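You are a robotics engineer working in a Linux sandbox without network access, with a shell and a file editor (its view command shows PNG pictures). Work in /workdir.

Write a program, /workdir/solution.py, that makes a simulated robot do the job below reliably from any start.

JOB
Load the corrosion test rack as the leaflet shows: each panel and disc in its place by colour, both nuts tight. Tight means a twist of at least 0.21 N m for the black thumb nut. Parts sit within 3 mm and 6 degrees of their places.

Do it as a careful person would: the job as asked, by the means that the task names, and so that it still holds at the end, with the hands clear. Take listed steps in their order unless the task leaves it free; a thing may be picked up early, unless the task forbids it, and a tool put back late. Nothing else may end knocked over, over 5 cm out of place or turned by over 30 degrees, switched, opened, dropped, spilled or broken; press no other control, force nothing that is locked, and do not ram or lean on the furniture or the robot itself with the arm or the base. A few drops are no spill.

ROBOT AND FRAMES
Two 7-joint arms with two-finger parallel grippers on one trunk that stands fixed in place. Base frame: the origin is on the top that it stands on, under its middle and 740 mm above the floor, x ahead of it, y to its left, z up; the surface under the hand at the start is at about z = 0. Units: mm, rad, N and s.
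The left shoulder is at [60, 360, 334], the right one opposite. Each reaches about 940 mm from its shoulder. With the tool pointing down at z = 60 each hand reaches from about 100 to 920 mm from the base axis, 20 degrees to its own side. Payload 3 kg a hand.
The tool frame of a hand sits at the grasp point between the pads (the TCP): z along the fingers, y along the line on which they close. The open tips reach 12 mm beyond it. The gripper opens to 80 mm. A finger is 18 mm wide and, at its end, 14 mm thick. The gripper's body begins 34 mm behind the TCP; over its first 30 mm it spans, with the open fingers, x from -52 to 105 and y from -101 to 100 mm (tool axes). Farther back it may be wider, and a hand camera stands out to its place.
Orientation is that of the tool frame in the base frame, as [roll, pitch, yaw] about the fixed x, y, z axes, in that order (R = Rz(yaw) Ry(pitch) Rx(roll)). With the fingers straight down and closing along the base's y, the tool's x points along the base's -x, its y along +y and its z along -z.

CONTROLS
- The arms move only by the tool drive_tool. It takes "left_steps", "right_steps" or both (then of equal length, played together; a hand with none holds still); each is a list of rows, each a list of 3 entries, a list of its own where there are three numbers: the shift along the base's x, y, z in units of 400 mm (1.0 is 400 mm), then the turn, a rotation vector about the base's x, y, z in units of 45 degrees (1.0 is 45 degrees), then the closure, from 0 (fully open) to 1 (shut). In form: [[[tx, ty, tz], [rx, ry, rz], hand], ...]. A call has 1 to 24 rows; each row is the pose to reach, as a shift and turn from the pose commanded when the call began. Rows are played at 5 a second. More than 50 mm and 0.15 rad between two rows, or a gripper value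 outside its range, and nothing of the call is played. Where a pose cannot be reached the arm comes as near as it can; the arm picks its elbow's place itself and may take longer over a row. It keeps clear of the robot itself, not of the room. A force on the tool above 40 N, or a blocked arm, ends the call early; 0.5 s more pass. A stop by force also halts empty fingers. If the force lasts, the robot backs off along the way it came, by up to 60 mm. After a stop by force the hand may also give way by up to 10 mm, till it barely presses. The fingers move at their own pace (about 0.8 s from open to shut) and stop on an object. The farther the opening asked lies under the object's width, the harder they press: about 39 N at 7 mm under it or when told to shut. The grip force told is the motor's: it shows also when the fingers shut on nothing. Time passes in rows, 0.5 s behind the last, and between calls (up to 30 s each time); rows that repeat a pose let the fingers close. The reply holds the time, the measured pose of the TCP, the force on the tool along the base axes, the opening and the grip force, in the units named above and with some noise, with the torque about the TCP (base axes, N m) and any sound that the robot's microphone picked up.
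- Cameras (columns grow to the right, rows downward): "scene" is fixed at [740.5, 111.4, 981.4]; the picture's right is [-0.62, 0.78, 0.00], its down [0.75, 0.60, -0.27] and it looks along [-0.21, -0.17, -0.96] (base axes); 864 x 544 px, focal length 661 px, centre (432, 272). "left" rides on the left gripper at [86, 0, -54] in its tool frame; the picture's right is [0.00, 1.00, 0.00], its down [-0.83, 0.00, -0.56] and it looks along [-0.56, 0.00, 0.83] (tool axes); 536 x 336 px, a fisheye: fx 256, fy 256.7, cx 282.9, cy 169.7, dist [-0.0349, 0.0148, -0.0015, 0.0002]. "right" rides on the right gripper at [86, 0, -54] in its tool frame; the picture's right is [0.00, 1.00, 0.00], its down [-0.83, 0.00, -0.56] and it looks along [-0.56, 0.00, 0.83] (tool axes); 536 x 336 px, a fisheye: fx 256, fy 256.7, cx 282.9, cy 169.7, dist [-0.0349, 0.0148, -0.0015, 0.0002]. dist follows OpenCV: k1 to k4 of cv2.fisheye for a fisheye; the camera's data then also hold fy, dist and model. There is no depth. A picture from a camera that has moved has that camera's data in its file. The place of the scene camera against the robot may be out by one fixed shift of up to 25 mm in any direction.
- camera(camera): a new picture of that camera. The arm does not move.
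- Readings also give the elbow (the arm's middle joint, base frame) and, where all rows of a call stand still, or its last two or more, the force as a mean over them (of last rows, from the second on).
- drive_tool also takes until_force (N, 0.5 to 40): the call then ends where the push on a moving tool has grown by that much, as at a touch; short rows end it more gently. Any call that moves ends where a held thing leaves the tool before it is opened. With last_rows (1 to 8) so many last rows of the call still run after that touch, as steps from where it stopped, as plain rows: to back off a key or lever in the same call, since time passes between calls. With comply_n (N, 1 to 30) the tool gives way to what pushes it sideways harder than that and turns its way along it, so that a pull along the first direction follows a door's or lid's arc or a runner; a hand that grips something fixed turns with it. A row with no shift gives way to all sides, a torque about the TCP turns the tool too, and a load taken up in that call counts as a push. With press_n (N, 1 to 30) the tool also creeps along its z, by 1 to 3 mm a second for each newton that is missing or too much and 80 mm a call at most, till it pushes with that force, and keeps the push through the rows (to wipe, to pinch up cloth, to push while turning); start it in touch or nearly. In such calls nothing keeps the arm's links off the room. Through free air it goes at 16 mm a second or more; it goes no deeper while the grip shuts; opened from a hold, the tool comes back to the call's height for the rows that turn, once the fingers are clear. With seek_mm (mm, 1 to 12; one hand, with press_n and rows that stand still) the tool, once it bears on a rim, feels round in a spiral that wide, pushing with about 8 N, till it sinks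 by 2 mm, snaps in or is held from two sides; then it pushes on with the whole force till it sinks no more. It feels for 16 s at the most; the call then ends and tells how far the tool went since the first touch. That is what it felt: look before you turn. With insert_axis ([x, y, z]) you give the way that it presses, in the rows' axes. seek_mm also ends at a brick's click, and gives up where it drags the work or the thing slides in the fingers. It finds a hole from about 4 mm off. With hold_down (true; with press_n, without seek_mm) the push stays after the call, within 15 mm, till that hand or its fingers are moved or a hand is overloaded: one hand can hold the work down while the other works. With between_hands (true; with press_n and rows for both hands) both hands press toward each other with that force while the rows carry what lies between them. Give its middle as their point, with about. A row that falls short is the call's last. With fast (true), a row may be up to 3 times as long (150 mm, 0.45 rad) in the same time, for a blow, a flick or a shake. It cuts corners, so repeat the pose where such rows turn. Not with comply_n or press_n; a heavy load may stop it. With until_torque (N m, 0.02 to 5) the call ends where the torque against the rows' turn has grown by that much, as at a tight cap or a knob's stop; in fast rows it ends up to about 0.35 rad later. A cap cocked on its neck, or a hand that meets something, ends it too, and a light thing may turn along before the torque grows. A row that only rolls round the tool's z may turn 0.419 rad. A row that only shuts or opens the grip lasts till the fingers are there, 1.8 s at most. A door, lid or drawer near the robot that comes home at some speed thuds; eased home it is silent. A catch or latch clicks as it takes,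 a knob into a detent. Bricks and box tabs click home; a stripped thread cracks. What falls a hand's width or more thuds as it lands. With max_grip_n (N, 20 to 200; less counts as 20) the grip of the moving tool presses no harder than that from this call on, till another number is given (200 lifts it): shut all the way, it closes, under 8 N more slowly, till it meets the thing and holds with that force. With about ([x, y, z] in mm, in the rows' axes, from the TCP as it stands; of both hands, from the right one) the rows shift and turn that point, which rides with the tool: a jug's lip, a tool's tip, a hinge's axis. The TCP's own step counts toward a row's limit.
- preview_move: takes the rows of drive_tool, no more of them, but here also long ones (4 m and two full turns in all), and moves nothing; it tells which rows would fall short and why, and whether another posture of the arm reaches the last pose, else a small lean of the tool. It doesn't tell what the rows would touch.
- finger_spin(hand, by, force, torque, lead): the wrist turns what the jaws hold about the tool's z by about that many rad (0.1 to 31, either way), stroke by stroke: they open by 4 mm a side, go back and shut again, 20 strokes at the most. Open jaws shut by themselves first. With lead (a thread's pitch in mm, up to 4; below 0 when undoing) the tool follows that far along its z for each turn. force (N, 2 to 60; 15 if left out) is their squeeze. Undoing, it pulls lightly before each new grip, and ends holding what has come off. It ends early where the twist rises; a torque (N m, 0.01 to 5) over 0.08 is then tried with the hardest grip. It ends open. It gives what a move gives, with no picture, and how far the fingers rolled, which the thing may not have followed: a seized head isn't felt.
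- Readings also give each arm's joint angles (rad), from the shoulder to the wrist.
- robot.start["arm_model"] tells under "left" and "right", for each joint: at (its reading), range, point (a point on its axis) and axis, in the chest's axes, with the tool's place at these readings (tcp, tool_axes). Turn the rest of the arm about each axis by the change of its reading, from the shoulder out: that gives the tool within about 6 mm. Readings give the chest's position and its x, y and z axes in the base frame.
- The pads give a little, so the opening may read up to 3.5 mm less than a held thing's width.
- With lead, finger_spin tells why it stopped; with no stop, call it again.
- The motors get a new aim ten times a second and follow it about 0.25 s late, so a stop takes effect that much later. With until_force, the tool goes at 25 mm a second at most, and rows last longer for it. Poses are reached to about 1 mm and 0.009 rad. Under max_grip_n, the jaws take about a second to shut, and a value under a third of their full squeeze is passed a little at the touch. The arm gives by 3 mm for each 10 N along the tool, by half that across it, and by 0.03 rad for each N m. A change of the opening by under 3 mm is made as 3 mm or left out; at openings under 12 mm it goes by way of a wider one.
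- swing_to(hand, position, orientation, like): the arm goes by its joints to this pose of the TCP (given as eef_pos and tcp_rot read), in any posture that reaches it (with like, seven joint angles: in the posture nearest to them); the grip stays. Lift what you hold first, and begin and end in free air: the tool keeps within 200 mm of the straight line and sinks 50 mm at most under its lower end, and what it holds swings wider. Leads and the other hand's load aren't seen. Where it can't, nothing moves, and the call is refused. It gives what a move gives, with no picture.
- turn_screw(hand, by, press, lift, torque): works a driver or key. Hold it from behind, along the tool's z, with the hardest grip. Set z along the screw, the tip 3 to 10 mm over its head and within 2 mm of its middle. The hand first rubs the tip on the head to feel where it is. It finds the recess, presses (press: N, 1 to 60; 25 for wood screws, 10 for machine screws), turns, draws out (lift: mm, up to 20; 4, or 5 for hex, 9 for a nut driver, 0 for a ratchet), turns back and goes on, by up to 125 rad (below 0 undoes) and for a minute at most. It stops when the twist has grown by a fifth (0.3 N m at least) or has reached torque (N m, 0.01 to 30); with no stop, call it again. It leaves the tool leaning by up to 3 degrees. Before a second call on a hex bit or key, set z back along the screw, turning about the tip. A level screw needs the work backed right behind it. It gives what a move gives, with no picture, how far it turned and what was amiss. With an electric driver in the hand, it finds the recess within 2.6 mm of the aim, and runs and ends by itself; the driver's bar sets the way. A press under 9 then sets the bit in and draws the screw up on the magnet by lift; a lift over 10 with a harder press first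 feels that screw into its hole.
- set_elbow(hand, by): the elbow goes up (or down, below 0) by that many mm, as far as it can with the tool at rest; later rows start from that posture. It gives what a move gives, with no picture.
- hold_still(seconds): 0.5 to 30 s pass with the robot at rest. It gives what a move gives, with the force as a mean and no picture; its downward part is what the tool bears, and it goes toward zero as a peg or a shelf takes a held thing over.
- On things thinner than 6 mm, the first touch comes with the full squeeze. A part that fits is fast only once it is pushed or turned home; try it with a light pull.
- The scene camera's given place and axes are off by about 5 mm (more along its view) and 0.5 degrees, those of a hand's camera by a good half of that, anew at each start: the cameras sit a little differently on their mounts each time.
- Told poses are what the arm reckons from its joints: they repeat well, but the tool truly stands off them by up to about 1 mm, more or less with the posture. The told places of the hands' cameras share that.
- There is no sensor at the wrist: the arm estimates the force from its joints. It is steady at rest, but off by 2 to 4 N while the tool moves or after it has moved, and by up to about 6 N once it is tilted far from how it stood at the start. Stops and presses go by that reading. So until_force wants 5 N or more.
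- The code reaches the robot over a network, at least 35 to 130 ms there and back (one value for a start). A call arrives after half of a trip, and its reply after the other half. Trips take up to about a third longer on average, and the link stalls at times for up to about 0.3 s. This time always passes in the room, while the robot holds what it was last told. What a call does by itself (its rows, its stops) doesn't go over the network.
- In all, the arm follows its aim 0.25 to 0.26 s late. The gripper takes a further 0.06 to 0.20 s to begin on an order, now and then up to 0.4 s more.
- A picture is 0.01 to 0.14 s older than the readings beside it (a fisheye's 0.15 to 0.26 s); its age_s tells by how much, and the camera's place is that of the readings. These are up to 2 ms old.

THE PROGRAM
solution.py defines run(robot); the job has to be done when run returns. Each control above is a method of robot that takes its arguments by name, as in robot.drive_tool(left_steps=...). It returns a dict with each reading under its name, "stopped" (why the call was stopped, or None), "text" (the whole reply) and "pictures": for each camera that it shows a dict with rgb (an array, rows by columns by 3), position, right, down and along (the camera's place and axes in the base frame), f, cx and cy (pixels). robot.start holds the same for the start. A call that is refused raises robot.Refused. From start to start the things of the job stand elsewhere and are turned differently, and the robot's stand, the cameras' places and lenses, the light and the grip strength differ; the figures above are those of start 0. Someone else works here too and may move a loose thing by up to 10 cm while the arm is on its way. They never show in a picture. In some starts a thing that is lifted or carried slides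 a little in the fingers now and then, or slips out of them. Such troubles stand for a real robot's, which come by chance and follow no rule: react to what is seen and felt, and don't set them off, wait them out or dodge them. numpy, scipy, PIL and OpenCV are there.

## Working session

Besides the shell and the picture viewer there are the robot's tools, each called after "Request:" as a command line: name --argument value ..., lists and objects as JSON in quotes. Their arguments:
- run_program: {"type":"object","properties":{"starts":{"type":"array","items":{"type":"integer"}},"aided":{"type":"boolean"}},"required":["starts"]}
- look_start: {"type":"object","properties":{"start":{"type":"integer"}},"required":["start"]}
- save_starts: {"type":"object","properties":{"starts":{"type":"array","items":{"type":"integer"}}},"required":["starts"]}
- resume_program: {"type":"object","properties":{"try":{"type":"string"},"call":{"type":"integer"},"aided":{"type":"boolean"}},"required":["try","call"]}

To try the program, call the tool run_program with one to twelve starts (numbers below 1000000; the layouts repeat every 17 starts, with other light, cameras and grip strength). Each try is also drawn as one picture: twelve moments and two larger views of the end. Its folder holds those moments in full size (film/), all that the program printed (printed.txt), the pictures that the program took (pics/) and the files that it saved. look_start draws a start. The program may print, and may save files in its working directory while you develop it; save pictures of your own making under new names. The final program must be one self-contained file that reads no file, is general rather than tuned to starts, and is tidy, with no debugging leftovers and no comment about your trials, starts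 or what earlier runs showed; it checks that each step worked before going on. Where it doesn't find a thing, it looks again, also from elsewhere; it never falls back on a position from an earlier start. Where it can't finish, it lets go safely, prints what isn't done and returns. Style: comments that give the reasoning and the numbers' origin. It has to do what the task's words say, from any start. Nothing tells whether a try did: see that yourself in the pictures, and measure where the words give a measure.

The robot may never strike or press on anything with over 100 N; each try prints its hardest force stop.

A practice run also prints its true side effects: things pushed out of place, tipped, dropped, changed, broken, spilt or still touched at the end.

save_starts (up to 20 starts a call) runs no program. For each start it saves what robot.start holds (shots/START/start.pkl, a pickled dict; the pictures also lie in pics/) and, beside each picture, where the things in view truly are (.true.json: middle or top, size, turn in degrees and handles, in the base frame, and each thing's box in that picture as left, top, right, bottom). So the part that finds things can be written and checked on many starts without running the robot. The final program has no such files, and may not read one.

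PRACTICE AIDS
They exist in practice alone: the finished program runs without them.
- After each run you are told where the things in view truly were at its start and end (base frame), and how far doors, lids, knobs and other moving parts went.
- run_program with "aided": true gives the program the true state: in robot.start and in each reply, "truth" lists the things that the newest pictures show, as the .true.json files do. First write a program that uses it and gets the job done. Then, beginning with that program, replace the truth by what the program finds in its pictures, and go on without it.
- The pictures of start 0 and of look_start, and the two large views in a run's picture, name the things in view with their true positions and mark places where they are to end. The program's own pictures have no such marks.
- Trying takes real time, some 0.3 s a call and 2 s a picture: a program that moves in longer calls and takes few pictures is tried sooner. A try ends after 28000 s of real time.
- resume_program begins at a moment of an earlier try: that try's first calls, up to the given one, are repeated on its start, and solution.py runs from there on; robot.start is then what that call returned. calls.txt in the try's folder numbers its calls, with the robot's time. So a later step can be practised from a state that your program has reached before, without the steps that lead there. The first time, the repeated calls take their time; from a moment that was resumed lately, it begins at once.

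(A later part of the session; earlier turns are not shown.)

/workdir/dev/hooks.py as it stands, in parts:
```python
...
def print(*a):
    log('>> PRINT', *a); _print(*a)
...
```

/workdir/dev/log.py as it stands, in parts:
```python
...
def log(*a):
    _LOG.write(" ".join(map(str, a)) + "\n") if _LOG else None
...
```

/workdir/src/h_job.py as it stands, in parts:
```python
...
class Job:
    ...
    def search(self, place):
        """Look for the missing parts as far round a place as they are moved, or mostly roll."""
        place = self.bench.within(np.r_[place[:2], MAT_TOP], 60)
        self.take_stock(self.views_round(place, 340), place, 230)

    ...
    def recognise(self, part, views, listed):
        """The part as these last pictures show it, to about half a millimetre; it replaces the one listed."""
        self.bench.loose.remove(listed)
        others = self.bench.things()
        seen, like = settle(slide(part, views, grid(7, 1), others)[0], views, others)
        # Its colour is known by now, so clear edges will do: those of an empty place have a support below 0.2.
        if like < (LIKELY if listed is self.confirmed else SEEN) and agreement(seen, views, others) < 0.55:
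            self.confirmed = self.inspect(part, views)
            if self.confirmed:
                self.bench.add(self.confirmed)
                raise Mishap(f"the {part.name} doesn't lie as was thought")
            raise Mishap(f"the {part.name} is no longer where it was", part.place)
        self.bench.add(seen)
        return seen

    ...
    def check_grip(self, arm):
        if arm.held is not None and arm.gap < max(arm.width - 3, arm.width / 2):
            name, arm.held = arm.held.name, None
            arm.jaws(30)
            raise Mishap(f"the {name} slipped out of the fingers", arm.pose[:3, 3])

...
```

```bash
cd /workdir && cat src/b_kit.py
```

```text
# ---------------------------------------------------------------- the kit
# Sizes in mm, measured in the hand cameras' pictures and by the jaws' opening. A thing's frame
# has z up as it stands; parts have their origin in the middle of their length.

MAT_TOP, PLATE_TOP, BOSS_TOP, SOCKET_TOP, STUD_TOP = 8.0, 26.0, 38.0, 41.0, 122.0
MAT_SIZE, PLATE_SIZE = np.array([320.0, 718.0]), np.array([149.0, 269.0])
# The table's corners in the mat's frame: it ends 43 mm before the mat and 240 mm beside it.
TABLE_LOW, TABLE_HIGH = np.array([-340.0, -599.0]), np.array([203.0, 599.0])
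# Other furniture stands near the table's ends, an open door 100 mm from the right one. The hands stay between these.
FENCES = np.array([-640.0, 800.0])

# The rack's frame lies on the table under the middle of the plate, x from slots to studs.
STUDS = [shift(34.6, -95.0), shift(34.6, -12.0)]
SOCKET = shift(34.6, 85.2)
SLOTS = [shift(-45.4, y, 49.0) @ turn(Y, -20) for y in (-96, -32, 32, 96)]
SLOT_DEPTH = 18.0


def make_mat():
    """Its frame lies on the table, x away from the leaflet, which stands along a long side."""
    return Thing("mat", [Block((*MAT_SIZE, MAT_TOP), shift(z=MAT_TOP / 2), only_top=True)])


def make_table():
    return Thing("table", [Block((4000, 4000, 100), shift(z=-50))])


def make_fences():
    return Thing("fences", [Block((4000, 200, 2000), shift(y=v)) for v in FENCES + [-100, 100]])


def make_leaflet():
    """The room that the leaflet may take, in the mat's frame: a propped card that leans back by 30 degrees."""
    return Thing("leaflet", [Block((20, 650, 320), shift(-210, 25) @ turn(Y, -30) @ shift(-10, 0, 150)),
                             Block((160, 650, 20), shift(-310, 25, 10))])


def make_robot(shoulders):
    """The trunk's post and the parts of the arms that stand on the table."""
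    return Thing("robot", [pipe(130, 0, 0, 110), pipe(50, 0, 110, 600)]
                 + [pipe(width, 0, low, high, shift(*shoulder[:2])) for shoulder in shoulders
                    for width, low, high in ((220, 0, 140), (160, 140, 400))])


def make_rack():
    shown = [Block((*PLATE_SIZE, 18), shift(z=PLATE_TOP - 9), only_top=True),
             pipe(41, 31.5, PLATE_TOP, SOCKET_TOP, SOCKET)]
    for stud in STUDS:
        shown += [Turned([(0, BOSS_TOP), (3.9, BOSS_TOP), (3.9, STUD_TOP - 1), (3, STUD_TOP), (0, STUD_TOP)], stud),
                  pipe(19.5, 0, PLATE_TOP, BOSS_TOP, stud)]
    shown += [Block((4.1, 49.5, 1), slot @ shift(z=-0.5), only_top=True) for slot in SLOTS]
    blocks = [Block((16, 62, 24), slot @ shift(z=-12)) for slot in SLOTS]
    return Thing("rack", shown + blocks, shown=shown)


def make_fingers(gap):
    """The fingers in the tool frame: the task's figures, the rest as the other camera shows it."""
    solids = []
    for side in (-1, 1):
        solids += [Block((18, 14, 18), shift(0, side * (gap / 2 + 7), 3)),
                   Block((20, 14, 14), shift(0, side * (gap / 2 + 14), -13)),
                   Block((22, 27, 16), shift(0, side * (gap / 2 + 13.5), -28))]
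    return Thing("fingers", solids)


# The gripper's body in two tiers, its clamp, the camera, the camera's stalk, the wrist's knob and the wrist.
HAND = Thing("hand", [Block((44, 202, 28), shift(z=-51)), Block((62, 202, 55), shift(z=-90)),
                      Block((24, 40, 40), shift(-41, 0, -64)),
                      Block((30, 30, 24), shift(92, 0, -64) @ turn(Y, -34)),
                      Block((66, 10, 10), shift(55, 0, -79) @ turn(Y, -22)),
                      Block((80, 190, 40), shift(-38, 0, -140)), pipe(110, 0, -300, -117)])
PALM = Thing("palm", HAND.solids[:1])
BULK = np.vstack([HAND.skin(40), make_fingers(80).skin(40)])


@dataclass(eq=False)
class Grip:
    """A place where a part can be pinched. The jaws close along the frame's y and come down its z."""
    frame: np.ndarray
    width: float
    deepest: float      # how far beyond the TCP that place is held; the fingertips lie at 12
    shallowest: float   # and how far out it may lie where the fingertips need room
    by_the_top: float = 0.0     # how much farther at a pinch, if the tool comes along the part's axis


@dataclass(eq=False)
class Kind:
    name: str
    solid: object
    tilts: tuple             # the angles from upright at which it lies still on a top
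    reversible: bool         # whether it fits either way up
    grips: tuple = ()        # the first is the one in which it is fitted
    askew: float = 16.0      # how far the tool may be off its axis as it is fitted, in degrees
    righting: float = 0.0    # from which lean it settles safely into a rest: half of that which topples it
    holder: object = None    # what it may stand in on the mat, in its own frame
    squeeze: float = 200.0   # the grip's limit in N; 20 is the least, for thin plastic

    @property
    def half(self):
        return self.solid.high[2]

    @property
    def reach(self):
        """How far its middle may lie from that of a patch of its colour."""
        return max(10.0, 0.5 * np.linalg.norm(self.solid.high[1:]))

    @cached_property
    def rim(self):
        """Points on the edges, which hold the part's extremes in every direction."""
        return self.solid.edges(1e6 * Z, 2.0)[0]


BY_ENDS = Grip(turn(X, 90), 16, 5, 10)
PANEL = Kind("panel", Block((3, 48, 80)), (90,), True,
             (Grip(shift(z=27) @ turn(Z, 90), 3, 0, 6), Grip(shift(z=14) @ turn(Y, 90), 48, 9, 12)),
             askew=31, righting=50, holder=Block((16, 62, 16), shift(z=-32)))
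DISC = Kind("disc", Turned([(4.75, -2.5), (22.6, -2.5), (22.8, 2.3), (4.75, 2.5)]), (0,), True,
            (Grip(shift(), 46, 4.5, 11.3),), righting=40,
            holder=Turned([(0, -11.5), (15, -11.5), (15, -2.5), (4, -2.5), (4, 8), (0, 8)]))
SPACER = Kind("spacer", pipe(19.8, 9.6, -8, 8), (0, 90), True, (Grip(shift(), 20, 6.5, 10.3, 3), BY_ENDS),
              righting=26)
NUT = Kind("nut", Turned([(4.2, -8), (8, -8), (8, -4), (13.4, -4), (13.4, 8), (4.2, 8)]), (0, 90, 180), False,
           (Grip(shift(z=2), 27.5, 5, 9.5, 2), BY_ENDS), righting=20)
TUBE = Kind("tube", Turned([(0, -45), (15, -45), (15, 45), (12, 45), (12, -42), (0, -42)]), (0, 90), False,
            (Grip(shift(z=33), 30, 3, 7.5),), askew=40, righting=9, squeeze=20)
FUNNEL = Kind("funnel", Turned([(1.5, -38), (3.2, -38), (3.2, -22), (7, -22), (11, -15), (11, -9), (16, -9), (16, -5),
                                (11, -5), (28.5, 26), (28.5, 38), (26.5, 38), (26.5, 26), (1.5, -20)]),
              (0, 70, 180), False, (Grip(shift(z=32), 57, 2, 8),), askew=50, righting=15, squeeze=20)
# The cup that the funnel comes in. It stays where it is, and from above it looks like the tube.
CUP = Kind("cup", pipe(34, 24, -15, 15), (0,), True)


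class Part(Thing):
    """A part of the kit; held_up tells that it stands in its kind's holder."""

    def __init__(self, kind, colour, pose=None, held_up=False):
        super().__init__(f"{colour} {kind.name}", [kind.solid], pose)
        self.kind, self.colour, self.held_up = kind, colour, held_up

    @property
    def tilt(self):
        tilt = angle(self.axis, Z)
        return min(tilt, 180 - tilt) if self.kind.reversible else tilt

    def rim(self):
        return apply(self.pose, self.kind.rim)

    @property
    def steady(self):
        """Whether it can be set down like this on a bare top; the funnel does stand on its tip, but only just."""
        rim = self.rim()
        feet = rim[rim[:, 2] < rim[:, 2].min() + 1]
        return not self.held_up and np.ptp(feet[:, :2], axis=0).max() > 0.3 * (self.place[2] - feet[0, 2])

    def headings(self):
        """The turns about the vertical that make it look different, some 6 mm apart at its ends."""
        if self.kind is not PANEL and not 1 < self.tilt < 179:
            return [0]
        step = min(22.5, np.degrees(6 / np.linalg.norm(self.rim()[:, :2] - self.place[:2], axis=1).max()))
        return np.arange(0, 180 if self.kind.reversible else 360, step)

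    def spins(self):
        """The turns about its own axis that leave it as it is."""
        return [turn(Z, degrees) for degrees in range(0, 360, 180 if self.kind is PANEL else 15)]

    def turns(self):
        """The part in all poses that can't be told from this one."""
        flips = [np.eye(4), turn(X, 180)] if self.kind.reversible else [np.eye(4)]
        return [self.at(self.pose @ flip @ spin) for flip in flips for spin in self.spins()]

    def holders(self):
        return [Thing("holder", [self.kind.holder], self.pose)] if self.held_up else []


# ---------------------------------------------------------------- the leaflet

@dataclass(eq=False)
class Seat:
    name: str
    part: Part      # as it is to end, in the rack's frame
    way: float      # how far it travels along its axis from the first touch to there
    least: float    # and how much of that has to be done before it may be let go

    @cached_property
    def settled(self):
        """The part once it is let go: the slot's play lets a panel lean by 3.5 degrees more."""
        return self.part.at(self.part.pose @ shift(-2, 0, 0.5) @ turn(Y, -3.5)) if self.part.kind is PANEL else self.part

    def entry(self, depth, inset=7.0, degrees=14.0):
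        """How the part stands against its seat once it has gone in by depth.

        A slot is only 1.5 mm longer than a panel is wide, so that goes in by a corner, inset from
        the slot's end. The tilt puts the corner nearly under the grip and lets it sink by 10 mm.
        It is the corner on the side of the slots that are still empty.
        """
        if self.part.kind is not PANEL:
            return shift(z=self.way - depth)
        corner = shift(0, *PANEL.solid.half[1:] * [1, -1])
        return corner @ shift(0, -inset, self.way - depth) @ turn(X, -degrees) @ inv(corner)


def leaflet_steps():
    """The leaflet's steps 2 to 7 in their order. Slots and studs count from the end away from the socket."""
    for n, (slot, colour) in enumerate(zip(SLOTS, ("red", "white", "blue", "green")), 1):
        yield Seat(f"{colour} panel in slot {n}", Part(PANEL, colour, slot @ shift(z=PANEL.half - SLOT_DEPTH)),
                   SLOT_DEPTH, SLOT_DEPTH - 4)
    layers = [layer for metals in (("steel", "copper"), ("brass", "steel"), ("copper", "brass"))
              for layer in ((DISC, metals), (SPACER, ("white", "white")))] + [(NUT, ("black", "black"))]
    foot = BOSS_TOP
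    for kind, colours in layers:
        for n, (stud, colour) in enumerate(zip(STUDS, colours), 1):
            # 8 mm down a stud nothing comes off it again; the nut meets the thread after 12.
            yield Seat(f"{colour} {kind.name} on stud {n}", Part(kind, colour, stud @ shift(z=foot + kind.half)),
                       STUD_TOP - foot, 8)
        foot += 2 * kind.half
    tube = SOCKET @ shift(z=PLATE_TOP + TUBE.half)
    yield Seat("tube in the socket", Part(TUBE, "white", tube), SOCKET_TOP - PLATE_TOP, SOCKET_TOP - PLATE_TOP - 4)
    # The funnel rests on its flange, which lies 9 mm under its middle and 29 mm over its tip.
    yield Seat("funnel on the tube", Part(FUNNEL, "orange", tube @ shift(z=TUBE.half + 9)), 29, 26)
```

```bash
cd /workdir && cat > lw.py <<'E'
# statistics of insertions on the studs
import glob,re,sys
for f in sorted(glob.glob('runs/026_*/log.txt')):
    L=open(f).read().split('\n'); 
    for i,l in enumerate(L):
        if l.startswith('>> LOWER') and ('spacer' in l or 'disc' in l):
            j=i
            while not L[j].startswith('>> sight'): j-=1
            zs=[]
            for m in L[j+1:i]:
                r=re.search(r'p\[([^]]*)\]',m)
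                if r: p=[float(x) for x in r.group(1).split(',')]; zs.append((p,'S' if 'seek' in m else 'T' if 'TOUCH' in m else '', '40N' if '40 N' in m else ''))
            d=(round(zs[-1][0][0]-zs[0][0][0],1),round(zs[-1][0][1]-zs[0][0][1],1))
            print(f[14:17],l[9:].replace('white ','').replace(' on stud','').replace('copper ','').replace('brass ','').replace('steel ',''),' '.join(f'{p[2]:.0f}{a}{b}' for p,a,b in zs[1:]),d,end=' | ')
    print()
E
python3 lw.py | sed 's/ True//g; s/| 1[01][0-9] /| /g'
```

```text
106 disc 1 128T 108S (-2.2, 2.9) | disc 2 128T 87S (-1.7, 0.8) | spacer 1 135T 115S (-1.3, 1.9) | spacer 1 136T 116S (-0.3, 1.7) | spacer 1 136T 87S (-0.6, 2.9) | spacer 2 135T 87S (-2.1, 1.3) | disc 1 128T 87S (-1.8, 1.7) | disc 2 128T 87S (-2.4, 0.7) | spacer 1 135T 87S (-2.1, 1.8) | spacer 2 135T 87S (-2.2, 2.8) | disc 1 128T 87S (-1.0, 2.3) | disc 2 127T 87S (-0.7, 1.2) | spacer 1 135T 99S (-1.1, 1.5) | spacer 2 135T 99S (-1.4, 1.9) | 
108 disc 1 128T 108S (-1.5, 1.8) | disc 2 128T 87S (-2.5, 1.7) | spacer 1 135T 87S (-1.3, 2.2) | spacer 2 135T 87S (-1.6, 1.6) | disc 1 127T 107S40N (-2.1, 1.1) | disc 2 128T 87S (-2.0, 1.2) | spacer 1 136T 87S (-1.7, 2.3) | spacer 2 142T 128S (-1.8, 0.4) | disc 1 128T 87S (-0.9, 2.0) | disc 2 128T 87S (-2.1, 1.1) | spacer 1 134T 99S (-0.8, 1.2) | spacer 2 135T 115S (-1.9, 2.4) | spacer 2 136T 100S (-1.5, 1.3) | 
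109 disc 1 127T 87S (-1.4, 0.9) | disc 2 90 (0.1, 0.0) | spacer 1 136T 87S40N (-1.5, 1.5) | spacer 2 141T 121S (-3.2, 1.7) | disc 1 128T 86S (-1.0, 0.9) | disc 2 90 (-0.3, -0.2) | spacer 1 135T 86S (-1.1, 1.5) | spacer 2 136T 116S (-2.1, 1.8) | disc 1 128T 87S (-0.9, 0.9) | disc 2 108T (-0.2, 0.1) | spacer 1 136T 100S (-1.6, 1.2) | spacer 2 135T 98S (-2.0, 1.2) | 
110 disc 1 107T (-0.2, 0.2) | disc 2 91 (-0.3, 0.4) | spacer 1 135T 87S (-1.0, 2.6) | spacer 2 97T (-0.6, 1.7) | disc 1 108T (0.1, 0.9) | disc 2 114T (0.5, 0.4) | spacer 1 135T 115S (-2.0, 2.7) | spacer 2 91 (-0.4, -0.3) | disc 1 107T (0.3, 0.4) | disc 2 91 (0.7, -0.3) | spacer 1 134T 114S (0.9, 1.3) | spacer 2 141T 135S (-1.0, 1.6) | spacer 2 105T (-0.5, 0.6) | 
111 disc 1 127T 87S (-1.3, 2.0) | disc 2 128T 87S (-0.3, 1.8) | spacer 1 139T 87S (-1.3, 2.2) | spacer 2 135T 87S (-0.4, 2.1) | disc 1 False 124T 124S 139 (0.1, 0.3) | disc 1 109 (-0.2, 1.3) | disc 2 107T (0.5, 0.7) | spacer 1 136T 87S (-1.7, 2.2) | spacer 2 135T 87S (-1.5, 3.2) | disc 1 False 128T 124S 138 (0.4, 1.1) | disc 1 112 (-1.3, 0.6) | disc 2 109T (-0.5, 0.1) | spacer 1 135T 99S (-2.1, 2.4) | spacer 2 135T 100S (-1.4, 2.6) | 
112 disc 1 127T 108S (-1.3, 2.8) | disc 2 127T 107S (-1.7, 3.4) | spacer 1 134T 87S (-0.5, 2.8) | spacer 2 135T 87S (-1.6, 2.0) | disc 1 127T 87S (0.0, 2.5) | disc 2 127T 87S (-1.3, 2.6) | spacer 1 135T 87S (-0.8, 3.3) | spacer 2 135T 87S (-1.1, 3.7) | disc 1 127T 120S (0.2, 2.5) | disc 2 127T 87S (-1.3, 2.3) | spacer 1 135T 100S (0.1, 3.0) | spacer 2 135T 99S (-2.1, 3.4) | 
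114 disc 1 128T 87S (-1.1, 2.8) | disc 2 128T 87S (-0.2, 1.7) | spacer 1 134T 124S (-0.7, 2.4) | spacer 2 135T 115S (-3.0, 2.3) | disc 1 128T 87S (-1.2, 2.4) | disc 2 127T 87S (0.0, 1.2) | spacer 1 135T 87S (-1.2, 3.5) | spacer 2 135T 87S (-2.1, 2.3) | disc 1 128T 107S (-1.6, 2.1) | disc 2 89 (-0.3, -0.4) | spacer 1 135T 115S (-2.1, 3.1) | spacer 1 136T 100S (-1.1, 2.7) | spacer 2 134T 114S (-0.9, 1.8) | 
118 disc 1 108T (-0.4, 0.7) | disc 2 108T (0.2, 0.3) | spacer 1 135T 87S (-0.2, 1.5) | spacer 2 90 (-1.2, 0.7) | disc 1 128T 87S (0.0, -0.4) | disc 2 107T (-0.1, -0.3) | spacer 1 136T 87S (-0.7, 0.6) | spacer 2 90 (-0.1, 0.4) | disc 1 107T (0.4, 0.9) | disc 2 90 (0.3, -0.2) | spacer 1 122T (0.1, 0.7) | spacer 2 136T 99S (-0.8, 1.4) | 
```

```bash
cd /workdir && for d in runs/0*; do x=$(cat $d/printed.txt 2>/dev/null | grep -i "slip\|no longer\|lost" | sed 's/Trying again: the //; s/ out of the fingers//; s/is no longer where it was/MOVED/' | tr '\n' ' ' | cut -c1-200); [ -n "$x" ] && echo "$(basename $d): $x"; done
```

```text
015_start0: steel disc was no longer where it had been. steel disc slipped. steel disc was no longer where it had been. white spacer slipped. white spacer was no longer where it had been. brass disc slipped. 
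015_start64: steel disc was no longer where it had been. steel disc was no longer where it had been. steel disc was no longer where it had been. steel disc was no longer where it had been. steel disc was no longer
015_start65: red panel was no longer where it had been. 
015_start66: red panel was no longer where it had been. 
015_start67: white panel slipped. 
020_start0: green panel slipped. steel disc slipped. orange funnel slipped. 
022_start70: blue panel slipped. 
022_start81: black nut was no longer where it had been. black nut was no longer where it had been. black nut was no longer where it had been. black nut was no longer where it had been. black nut was no longer wher
023_start101: steel disc slipped. copper disc slipped. black nut was no longer where it had been. black nut was no longer where it had been. black nut was no longer where it had been. black nut was no longer where 
023_start90: white spacer was no longer where it had been. copper disc slipped. brass disc slipped. orange funnel slipped. orange funnel slipped. 
023_start92: white spacer was no longer where it had been. 
023_start97: orange funnel was no longer where it had been. 
026_start108: white spacer slipped. white spacer slipped. 
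026_start118: white spacer MOVED. 
```

```bash
cd /workdir && f=runs/026_start108/log.txt; n=$(grep -n "slipped" $f | head -1 | cut -d: -f1); sed -n "$((n-9)),$((n+62))p" $f | sed 's/ q\[[^]]*\]//; s/ T-*[0-9.]* / /' | cut -c1-200
```

```text
#389 camera right
>> recognise white spacer [622.5 -383.5 15.7] z[0.00 0.00 1.00] h36.3 -> [623.1 -384.1 15.7] z[-0.00 0.01 1.00] h42.0 0.66
#390 t743 drive r n2  p[622.1, -384.0, 44.4] F[-0.7, 3.1, 3.3] gap33.9/0  
#391 t745 drive r n5 until_force=9 p[623.2, -384.5, 22.3] F[0.6, 0.5, 1.8] gap33.9/0  
#392 t746 drive r n1 max_grip_n=200.0 p[623.2, -384.5, 22.3] F[0.5, 0.4, 1.7] gap17.8/34  
#393 t748 drive r n4  p[622.8, -383.9, 51.6] F[-0.5, 1.8, -0.5] gap17.8/35  
>> PICKED 0s white spacer [622.5 -383.5 15.7] z[0.00 0.00 1.00] h-8.7 right stage None held [-0.2 -0.0 6.6] z[0.00 0.00 -1.00] h179.8
#395 t750 drive r n15  p[587.4, -326.5, 152.1] F[2.8, 0.9, 1.6] gap0.0/27 stopped in row 6: the held thing left the tool {'heard': 'thud'}
#396 t751 drive r n1  p[587.4, -326.2, 152.1] F[2.4, 0.3, 1.9] gap30.1/0  
>> PRINT Trying again: the white spacer slipped out of the fingers.
#398 t754 drive r n15  p[502.8, -316.3, 243.2] F[1.5, -0.1, -1.2] gap30.1/0  
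#399 camera right
#401 t760 drive r n24  p[607.5, -408.7, 243.2] F[-1.5, 2.1, 0.7] gap30.1/0  
#402 camera right
>> lean 1s white cup [665.6 -411.8 19.4] z[0.37 0.35 0.86] h39.5 0.13
>> find white cup 1s 
>> lean 1s white spacer [677.9 -403.7 8.1] z[-0.99 0.02 -0.15] h-9.0 0.47
>> lean 1s white spacer [391.1 -280.1 17.4] z[0.01 0.70 0.71] h89.8 0.37
>> find white spacer 3s 0.47 [678, -404, 8] t81
#404 t769 drive r n21  p[646.0, -396.0, 149.6] F[-0.8, 0.6, 2.5] gap30.1/0  
#405 camera right
#407 t774 drive r n21  p[681.5, -436.4, 149.6] F[-1.0, 0.4, 0.8] gap30.1/0  
#408 camera right
>> lean 1s white spacer [679.0 -404.0 9.0] z[0.05 -1.00 -0.01] h170.9 0.42
>> find white spacer 1s 0.58 [679, -404, 9] t90
>> inspect white spacer [677.9 -403.7 8.1] z[-0.99 0.02 -0.15] h-9.0 -> white spacer [678.9 -404.2 9.4] z[-0.05 1.00 0.00] h93.1
#410 t779 drive r n13  p[643.4, -240.5, 67.7] F[-0.8, 0.1, 1.3] gap33.9/0  
#411 camera right
>> recognise white spacer [643.4 -240.8 15.9] z[0.00 0.00 1.00] h52.4 -> [644.0 -240.8 15.9] z[0.00 0.00 1.00] h47.9 0.59
#412 t780 drive r n2  p[643.7, -240.9, 44.3] F[0.4, 0.6, 1.9] gap33.9/0  
#413 t782 drive r n5 until_force=9 p[644.3, -241.0, 21.8] F[-1.0, 0.4, 1.7] gap33.9/0  
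#414 t783 drive r n1 max_grip_n=200.0 p[644.3, -241.0, 21.9] F[-0.9, 0.3, 1.8] gap18.9/35  
#415 t784 drive r n4  p[643.9, -241.0, 52.3] F[1.1, -0.2, -0.4] gap18.9/34  
>> PICKED 0s white spacer [643.4 -240.8 15.9] z[0.00 0.00 1.00] h-7.6 right stage None held [0.0 0.0 6.0] z[-0.00 -0.00 -1.00] h180.0
#417 t788 drive r n14  p[500.6, -184.4, 146.6] F[-0.2, -0.1, 0.4] gap18.9/35  
#418 camera right
>> sight [-0.9 0.1 6.6] z[-0.00 0.01 -1.00] h180.0 agree 0.60 0.60 0.52 True rack [464.8 -89.8 0.0] z[0.00 0.00 1.00] h0.3 
#419 t789 drive r n2  p[500.0, -185.2, 139.7] F[1.9, -1.0, 1.8] gap18.9/35  
#420 t790 drive r n10 until_force=9 p[500.5, -185.2, 134.3] F[0.4, 1.4, 1.2] gap18.9/35 stopped in row 3: TOUCH 
#421 t797 drive r n3 press_n=8 seek_mm=4 insert_axis=[-0.0, -0.0, -1.0] p[499.2, -184.0, 98.7] F[0.7, -0.6, 2.1] gap18.9/35 stopped in row 3: it sank and bears again, or is held from two sides {'the r
>> LOWER white spacer on stud 1 True
#422 t798 drive r n1  p[499.2, -184.0, 98.6] F[0.6, -0.4, 0.8] gap26.9/0  
#423 t800 drive r n2  p[499.2, -184.0, 98.6] F[0.5, -0.4, 0.8] gap26.9/0  
#424 t801 drive r n4  p[499.2, -183.7, 143.3] F[-0.9, 0.6, 1.0] gap26.9/0  
#425 camera right
>> SEATED white spacer on stud 1 1 [-0.12 -0.09  0.49] [ 1.99  0.45 -0.  ] 0.73 0.73 True
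#427 t814 drive r n21  p[677.3, -404.4, 59.7] F[0.2, 0.1, 1.2] gap29.7/0  
#428 camera right
>> recognise white spacer [678.9 -404.2 9.4] z[-0.05 1.00 0.00] h2.7 -> [679.9 -404.0 9.3] z[-0.04 1.00 0.00] h2.3 0.50
#429 t816 drive r n2  p[678.1, -404.3, 36.6] F[1.6, 0.0, 0.2] gap29.7/0  
#430 t817 drive r n5 until_force=9 p[678.8, -403.5, 14.6] F[1.2, 2.7, 3.4] gap29.7/0  
#431 t819 drive r n1 max_grip_n=200.0 p[678.8, -403.5, 14.6] F[0.6, 1.4, 2.1] gap15.7/35  
#432 t820 drive r n4  p[678.2, -404.0, 44.8] F[-0.8, 0.3, 0.5] gap15.7/35  
>> PICKED 8s white spacer [678.9 -404.2 9.4] z[-0.05 1.00 0.00] h93.1 right stage 114.88259676166706 held [0.3 0.0 5.4] z[-0.00 1.00 -0.00] h-180.0
#434 t824 drive r n16  p[625.5, -408.9, 43.4] F[-0.9, -1.8, 1.4] gap15.7/35  
#435 t826 drive r n7 until_force=6 p[626.0, -409.0, 23.0] F[-0.4, 1.5, 2.7] gap15.7/35 stopped in row 7: TOUCH 
#436 t828 drive r n1  p[626.0, -409.0, 22.9] F[-0.5, 1.3, 2.3] gap23.8/0  
#437 t829 drive r n2  p[626.0, -409.0, 22.9] F[-0.4, 1.2, 2.3] gap23.8/0  
#438 t830 drive r n4  p[625.7, -409.3, 67.9] F[-0.8, 1.9, 0.6] gap23.8/0  
#440 t835 drive r n17  p[599.3, -402.0, 150.1] F[-0.7, -0.8, 1.6] gap23.8/0  
#441 camera right
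#443 t840 drive r n21  p[627.4, -436.7, 149.7] F[-1.4, 2.2, 1.4] gap23.8/0  
#444 camera right
>> lean 1s white spacer [621.8 -410.2 19.3] z[-0.71 0.61 0.35] h139.0 0.38
>> find white spacer 1s 0.52 [624, -412, 17] t90
>> inspect white spacer [625.3 -408.9 17.9] z[-0.71 0.71 0.00] h135.0 -> white spacer [624.1 -411.9 17.4] z[-0.70 0.72 -0.00] h-46.1
>> SET DOWN white spacer [624.1 -411.9 17.4] z[-0.70 0.72 -0.00] h-46.1
#446 t847 drive r n23  p[628.7, -417.7, 158.3] F[0.6, -1.1, 4.0] gap33.9/0  
#447 t848 drive r n6  p[628.5, -416.1, 68.5] F[-0.6, 2.1, 3.1] gap33.9/0  
#448 camera right
>> recognise white spacer [624.1 -411.9 17.4] z[0.70 -0.72 0.00] h-46.1 -> [623.3 -411.8 17.4] z[0.71 -0.70 0.02] h-43.8 0.75
#449 t850 drive r n2  p[627.6, -416.5, 45.1] F[0.7, 4.3, 3.2] gap33.9/0  
```

```bash
cd /workdir && f=runs/026_start114/log.txt; n=$(grep -n "met something above" $f | head -1 | cut -d: -f1); grep ">> find white tube\|inspect white tube\|find orange\|inspect orange" $f | head -4 | cut -c1-200; sed -n "$((n-9)),$((n+62))p" $f | sed 's/ T-*[0-9.]* / /' | cut -c1-220
```

```text
>> find orange funnel 35s 0.70 [294, 322, 45] t1
>> find orange funnel 3s 0.67 [293, 322, 45] t0
>> inspect orange funnel [293.8 321.9 45.4] z[-0.01 -0.01 1.00] h16.4 -> orange funnel [293.1 321.5 45.0] z[-0.00 0.00 1.00] h-9.1
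>> find white tube 16s 0.55 [260, 273, 53] t0
#558 t1281 drive l n24  p[380.4, 600.4, 329.2] F[1.5, 2.0, -0.5] q[-0.5, -0.5, -0.1, 2.5, -0.1, 1.1, -0.6] gap35.7/0  
#560 t1286 drive r n23  p[268.1, 206.2, 155.6] F[-0.9, -1.6, -1.4] q[0.6, 0.5, 0.6, 2.1, -0.4, 0.6, -0.1] gap44.1/0  
#561 t1288 drive r n4  p[258.9, 272.8, 133.3] F[0.0, -1.5, -2.1] q[0.7, 0.6, 0.6, 1.9, -0.5, 0.7, -0.1] gap44.1/0  
#562 t1289 set_e r n0 by=300 p[259.1, 272.5, 133.3] F[0.6, -1.6, -2.0] q[0.8, 0.6, 0.5, 1.9, -0.4, 0.6, -0.1] gap44.1/0  
#563 camera right
>> recognise white tube [258.0 272.9 52.6] z[0.01 -0.00 1.00] h91.2 -> [258.2 274.0 52.8] z[0.00 0.00 1.00] h109.5 0.72
#564 t1290 drive r n4  p[258.5, 273.7, 110.1] F[0.8, -0.6, -0.4] q[0.7, 0.7, 0.6, 1.8, -0.4, 0.6, -0.4] gap44.1/0  
#565 t1292 drive r n5 until_force=9 p[259.4, 274.3, 94.7] F[-0.2, -1.7, 0.7] q[0.7, 0.7, 0.5, 1.8, -0.5, 0.6, -0.4] gap44.1/0 stopped in row 5: TOUCH 
#566 t1293 drive r n2  p[258.5, 274.2, 133.5] F[1.0, -1.4, -3.4] q[0.7, 0.7, 0.6, 1.8, -0.4, 0.7, -0.4] gap44.1/0  
>> pick raised the fingers met something above the white tube
>> PRINT Trying again: the fingers met something above the white tube.
#567 t1298 drive r n23  p[348.9, -321.9, 302.9] F[-0.2, 0.5, -1.7] q[-0.1, -0.8, 0.2, 2.9, 0.2, 1.1, -0.7] gap44.1/0  
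#568 t1301 drive r n8  p[380.1, -520.5, 329.5] F[-1.4, -1.4, -1.9] q[-0.5, -0.6, 0.1, 2.6, 0.0, 1.1, -0.5] gap44.1/0  
#570 t1306 drive l n23  p[380.6, 363.5, 247.3] F[-0.2, 1.3, -1.5] q[0.2, -0.6, -0.2, 2.8, -0.1, 0.9, -2.2] gap35.7/0  
#571 t1308 drive l n8  p[379.9, 299.7, 224.5] F[-0.5, 0.9, -1.2] q[0.4, -0.5, -0.3, 2.8, -0.1, 0.9, -2.7] gap35.7/0  
#572 camera left
#574 t1314 drive l n23  p[295.5, 274.8, 251.3] F[1.1, 3.2, -0.9] q[0.1, -0.6, 0.2, 2.8, 0.1, 1.4, -0.5] gap35.7/0  
#575 t1316 drive l n7  p[276.0, 268.8, 258.2] F[0.7, 3.1, -0.2] q[0.0, -0.6, 0.3, 2.8, 0.2, 1.5, -0.1] gap35.7/0  
#576 camera left
>> find white tube 5s 0.68 [258, 273, 52] t0
#578 t1323 drive l n9  p[278.0, 247.6, 151.9] F[-0.3, 2.7, -0.5] q[0.1, -0.3, 0.5, 2.9, -0.0, 1.0, -0.3] gap35.7/0  
#579 camera left
#581 t1329 drive l n23  p[298.7, 208.7, 176.9] F[-0.2, 2.7, -0.5] q[0.5, -0.4, 0.1, 2.9, -0.1, 0.9, -2.6] gap35.7/0  
#582 t1332 drive l n10  p[306.0, 194.1, 186.2] F[0.7, 1.1, -0.4] q[0.7, -0.4, -0.0, 2.9, -0.1, 0.9, -3.4] gap35.7/0  
#583 camera left
>> find white tube 2s 0.70 [258, 273, 53] t0
>> gaping 0.88 0.76 0.71
>> inspect white tube [257.8 272.7 52.5] z[0.00 0.00 1.00] h3.6 -> white tube [258.3 273.1 52.6] z[0.00 0.00 1.00] h4.4
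#584 t1339 drive l n23  p[347.2, 419.9, 306.9] F[1.2, 2.5, -0.9] q[-0.2, -0.8, 0.1, 2.8, -0.1, 1.1, -1.9] gap35.7/0  
#585 t1343 drive l n18  p[379.9, 600.2, 329.8] F[2.0, 0.8, -1.1] q[-0.7, -0.4, 0.1, 2.5, 0.0, 1.1, -0.7] gap35.7/0  
#587 t1349 drive r n23  p[288.4, 74.7, 182.4] F[0.1, -2.9, -1.3] q[0.6, 0.1, 0.5, 2.4, 0.1, 0.7, -1.6] gap38.0/0  
#588 t1352 drive r n8  p[258.8, 273.8, 133.4] F[-0.4, -1.9, -1.0] q[0.7, 0.7, 0.6, 1.7, -0.3, 0.9, -1.8] gap38.0/0  
#589 t1352 set_e r n0 by=300 p[259.0, 273.6, 133.5] F[-0.3, -1.7, -1.0] q[0.7, 0.7, 0.6, 1.7, -0.3, 0.9, -1.8] gap38.0/0  
#590 camera right
>> recognise white tube [258.3 273.1 52.6] z[0.00 0.00 1.00] h-175.6 -> [256.7 272.4 52.7] z[-0.00 0.00 1.00] h171.0 0.66
#591 t1354 drive r n3  p[256.9, 272.4, 110.8] F[-1.6, -2.2, -1.1] q[0.8, 0.7, 0.5, 1.7, -0.3, 0.8, -1.6] gap38.0/0  
#592 t1356 drive r n5 until_force=9 p[257.1, 272.6, 88.9] F[-1.0, -1.5, -0.6] q[0.8, 0.8, 0.5, 1.7, -0.3, 0.8, -1.6] gap38.0/0  
#593 t1357 drive r n1 max_grip_n=20 p[257.2, 272.6, 88.9] F[-1.4, -1.7, -0.5] q[0.8, 0.8, 0.5, 1.7, -0.3, 0.8, -1.6] gap29.8/19  
#594 t1358 drive r n4  p[256.6, 272.0, 118.8] F[-0.7, -0.8, -2.6] q[0.8, 0.7, 0.5, 1.7, -0.3, 0.8, -1.6] gap29.8/19  
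>> PICKED 1s white tube [258.3 273.1 52.6] z[0.00 0.00 1.00] h4.4 right stage None held [3.9 -0.0 35.9] z[-0.13 0.00 -0.99] h-179.8
#596 t1364 drive r n23  p[355.9, 67.9, 132.1] F[-1.6, -0.7, -1.3] q[0.7, 0.2, 0.3, 2.4, -0.1, 0.4, -0.0] gap29.8/19  
#597 camera right
>> sight [4.1 0.0 34.6] z[-0.13 -0.00 -0.99] h-179.8 agree 0.63 0.65 0.47 True rack [393.3 -16.5 0.0] z[0.00 0.00 1.00] h45.8 
#598 t1365 drive r n2  p[355.3, 67.4, 123.3] F[-0.2, -0.7, -1.3] q[0.7, 0.3, 0.3, 2.4, -0.2, 0.4, 0.0] gap29.8/19  
#599 t1366 drive r n5 until_force=9 p[357.0, 67.7, 106.4] F[-1.1, -1.7, 3.4] q[0.7, 0.3, 0.3, 2.4, -0.2, 0.3, 0.0] gap29.8/19  
>> LOWER tube in the socket True
#600 t1368 drive r n1  p[357.0, 67.7, 106.3] F[-0.5, -2.1, -1.2] q[0.7, 0.3, 0.3, 2.4, -0.2, 0.3, 0.0] gap37.8/0  
#601 t1369 drive r n2  p[357.0, 67.7, 106.4] F[-0.6, -2.0, -1.2] q[0.7, 0.3, 0.3, 2.4, -0.2, 0.3, 0.0] gap37.8/0  
#602 t1371 drive r n4  p[356.0, 67.2, 149.1] F[-0.6, -0.2, -2.0] q[0.6, 0.2, 0.3, 2.4, -0.1, 0.4, -0.0] gap37.8/0  
#603 camera right
>> SEATED tube in the socket 1 [-0.06 -0.65  1.18] [ 0.17  0.   -0.  ] 0.63 0.63 True
#605 t1376 drive r n13  p[292.9, 321.7, 123.4] F[-0.8, -0.7, -0.4] q[0.6, 1.0, 0.8, 1.4, -0.8, 1.1, -0.6] gap70.8/0  
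#606 t1377 set_e r n0 by=300 p[292.4, 321.5, 123.1] F[0.3, -1.0, -1.4] q[0.7, 1.0, 0.8, 1.4, -0.8, 1.1, -0.6] gap70.8/0  
#607 camera right
>> recognise orange funnel [293.1 321.5 45.0] z[-0.00 0.00 1.00] h125.9 -> [292.3 321.8 45.0] z[-0.00 0.01 1.00] h122.1 0.69
#608 t1378 drive r n2  p[291.8, 322.2, 100.2] F[-0.4, -1.0, 0.4] q[0.7, 1.0, 0.8, 1.4, -0.8, 1.0, -0.5] gap70.8/0  
#609 t1380 drive r n5 until_force=9 p[292.3, 321.8, 78.5] F[-0.6, -0.3, 0.8] q[0.7, 1.0, 0.7, 1.4, -0.8, 1.0, -0.5] gap70.8/0  
#610 t1381 drive r n1 max_grip_n=20 p[292.4, 321.5, 78.4] F[-0.2, -0.9, 0.4] q[0.7, 1.0, 0.7, 1.4, -0.8, 1.0, -0.5] gap54.8/19  
#611 t1382 drive r n4  p[292.2, 321.8, 109.2] F[-0.3, -0.9, -2.1] q[0.7, 1.0, 0.8, 1.4, -0.7, 1.1, -0.5] gap54.8/19  
>> PICKED 0s orange funnel [293.1 321.5 45.0] z[-0.00 0.00 1.00] h-9.1 right stage None held [-0.6 -0.1 33.4] z[0.00 0.00 -1.00] h-179.9
#613 t1386 drive r n14  p[356.6, 67.1, 196.9] F[-0.5, -1.2, 1.1] q[-0.1, 0.2, 1.1, 2.3, -0.3, 0.7, 0.1] gap54.8/18  
#614 camera right
>> sight [-1.3 -0.3 32.8] z[-0.01 0.01 -1.00] h-179.9 agree 0.67 0.66 0.53 True rack [393.1 -16.7 0.0] z[0.00 0.00 1.00] h45.8 
#615 t1388 drive r n2  p[355.1, 66.0, 189.8] F[0.1, -2.4, -0.7] q[-0.1, 0.3, 1.1, 2.3, -0.3, 0.7, 0.1] gap54.8/19  
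#616 t1390 drive r n8 until_force=9 p[355.5, 66.4, 156.4] F[0.0, -2.4, 0.1] q[-0.0, 0.4, 1.0, 2.3, -0.5, 0.7, 0.2] gap54.8/18  
>> LOWER funnel on the tube True
#617 t1391 drive r n1  p[355.5, 66.4, 156.4] F[0.2, -2.3, 0.1] q[-0.0, 0.4, 1.0, 2.3, -0.5, 0.7, 0.2] gap63.0/0  
#618 t1392 drive r n2  p[355.5, 66.4, 156.4] F[-0.1, -2.6, 0.1] q[-0.0, 0.4, 1.0, 2.3, -0.5, 0.7, 0.2] gap63.0/0  
#619 t1393 drive r n4  p[355.2, 66.3, 200.9] F[0.0, -0.9, -1.6] q[-0.1, 0.2, 1.1, 2.3, -0.3, 0.7, 0.1] gap63.0/0  
#620 camera right
>> SEATED funnel on the tube 1 [-0.06 -0.39 -2.11] [-0.43  0.42  0.04] 0.70 0.70 True
#622 t1396 drive r n7  p[359.1, -40.2, 227.0] F[-0.3, -0.4, -2.0] q[-0.2, -0.3, 1.1, 2.5, 0.3, 0.9, -0.1] gap63.0/0  
```

```bash
cd /workdir && f=runs/026_start118/log.txt; n=$(grep -n "no longer" $f | head -1 | cut -d: -f1); sed -n "$((n-16)),$((n+32))p" $f | grep -v "^#[0-9]* t" | cut -c1-220
```

```text
#78 camera left
>> lean 1s black nut [613.9 56.1 11.1] z[0.46 0.45 0.76] h13.8 0.69
>> find black nut 1s 0.69 [614, 56, 11] t40
>> inspect black nut [615.0 56.5 8.2] z[-0.00 0.00 1.00] h-0.1 -> black nut [613.9 56.1 11.1] z[0.46 0.45 0.76] h13.8
>> find steel disc 2s 0.79 [655, -281, 19] t0H; 0.75 [609, -235, 19] t0H
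#83 camera right
#86 camera right
#89 camera right
>> find white spacer 0s 
>> inspect white spacer [411.6 -241.7 10.0] z[0.75 0.66 -0.01] h-140.8 -> None
>> recognise raised the white spacer is no longer where it was
>> pick raised the white spacer is no longer where it was
>> PRINT Trying again: the white spacer is no longer where it was.
#94 camera right
#98 camera right
>> lean 1s white cup [284.1 68.9 33.2] z[-0.35 0.28 0.89] h136.7 0.24
>> lean 1s white cup [616.3 -48.5 35.0] z[0.42 0.41 0.81] h13.0 0.23
>> find white cup 2s 0.23 [616, -49, 35] t36
>> find white spacer 1s 0.67 [439, -284, 10] t90
#101 camera right
#104 camera right
>> find white spacer 0s 0.66 [439, -284, 10] t90
>> inspect white spacer [438.8 -284.3 9.8] z[0.66 0.75 0.01] h50.8 -> white spacer [438.5 -284.1 9.7] z[0.69 0.73 0.01] h48.0
#107 camera right
#110 camera right
>> recognise red panel [163.6 94.8 47.3] z[0.00 0.00 1.00] h44.7 H -> [166.1 95.4 48.4] z[-0.00 0.01 1.00] h45.2 0.72
>> PICKED 0s red panel [163.6 94.8 47.3] z[0.00 0.00 1.00] h44.7 H right stage None held [3.6 -0.1 27.3] z[-0.13 0.00 -0.99] h-90.2
#119 camera right
```

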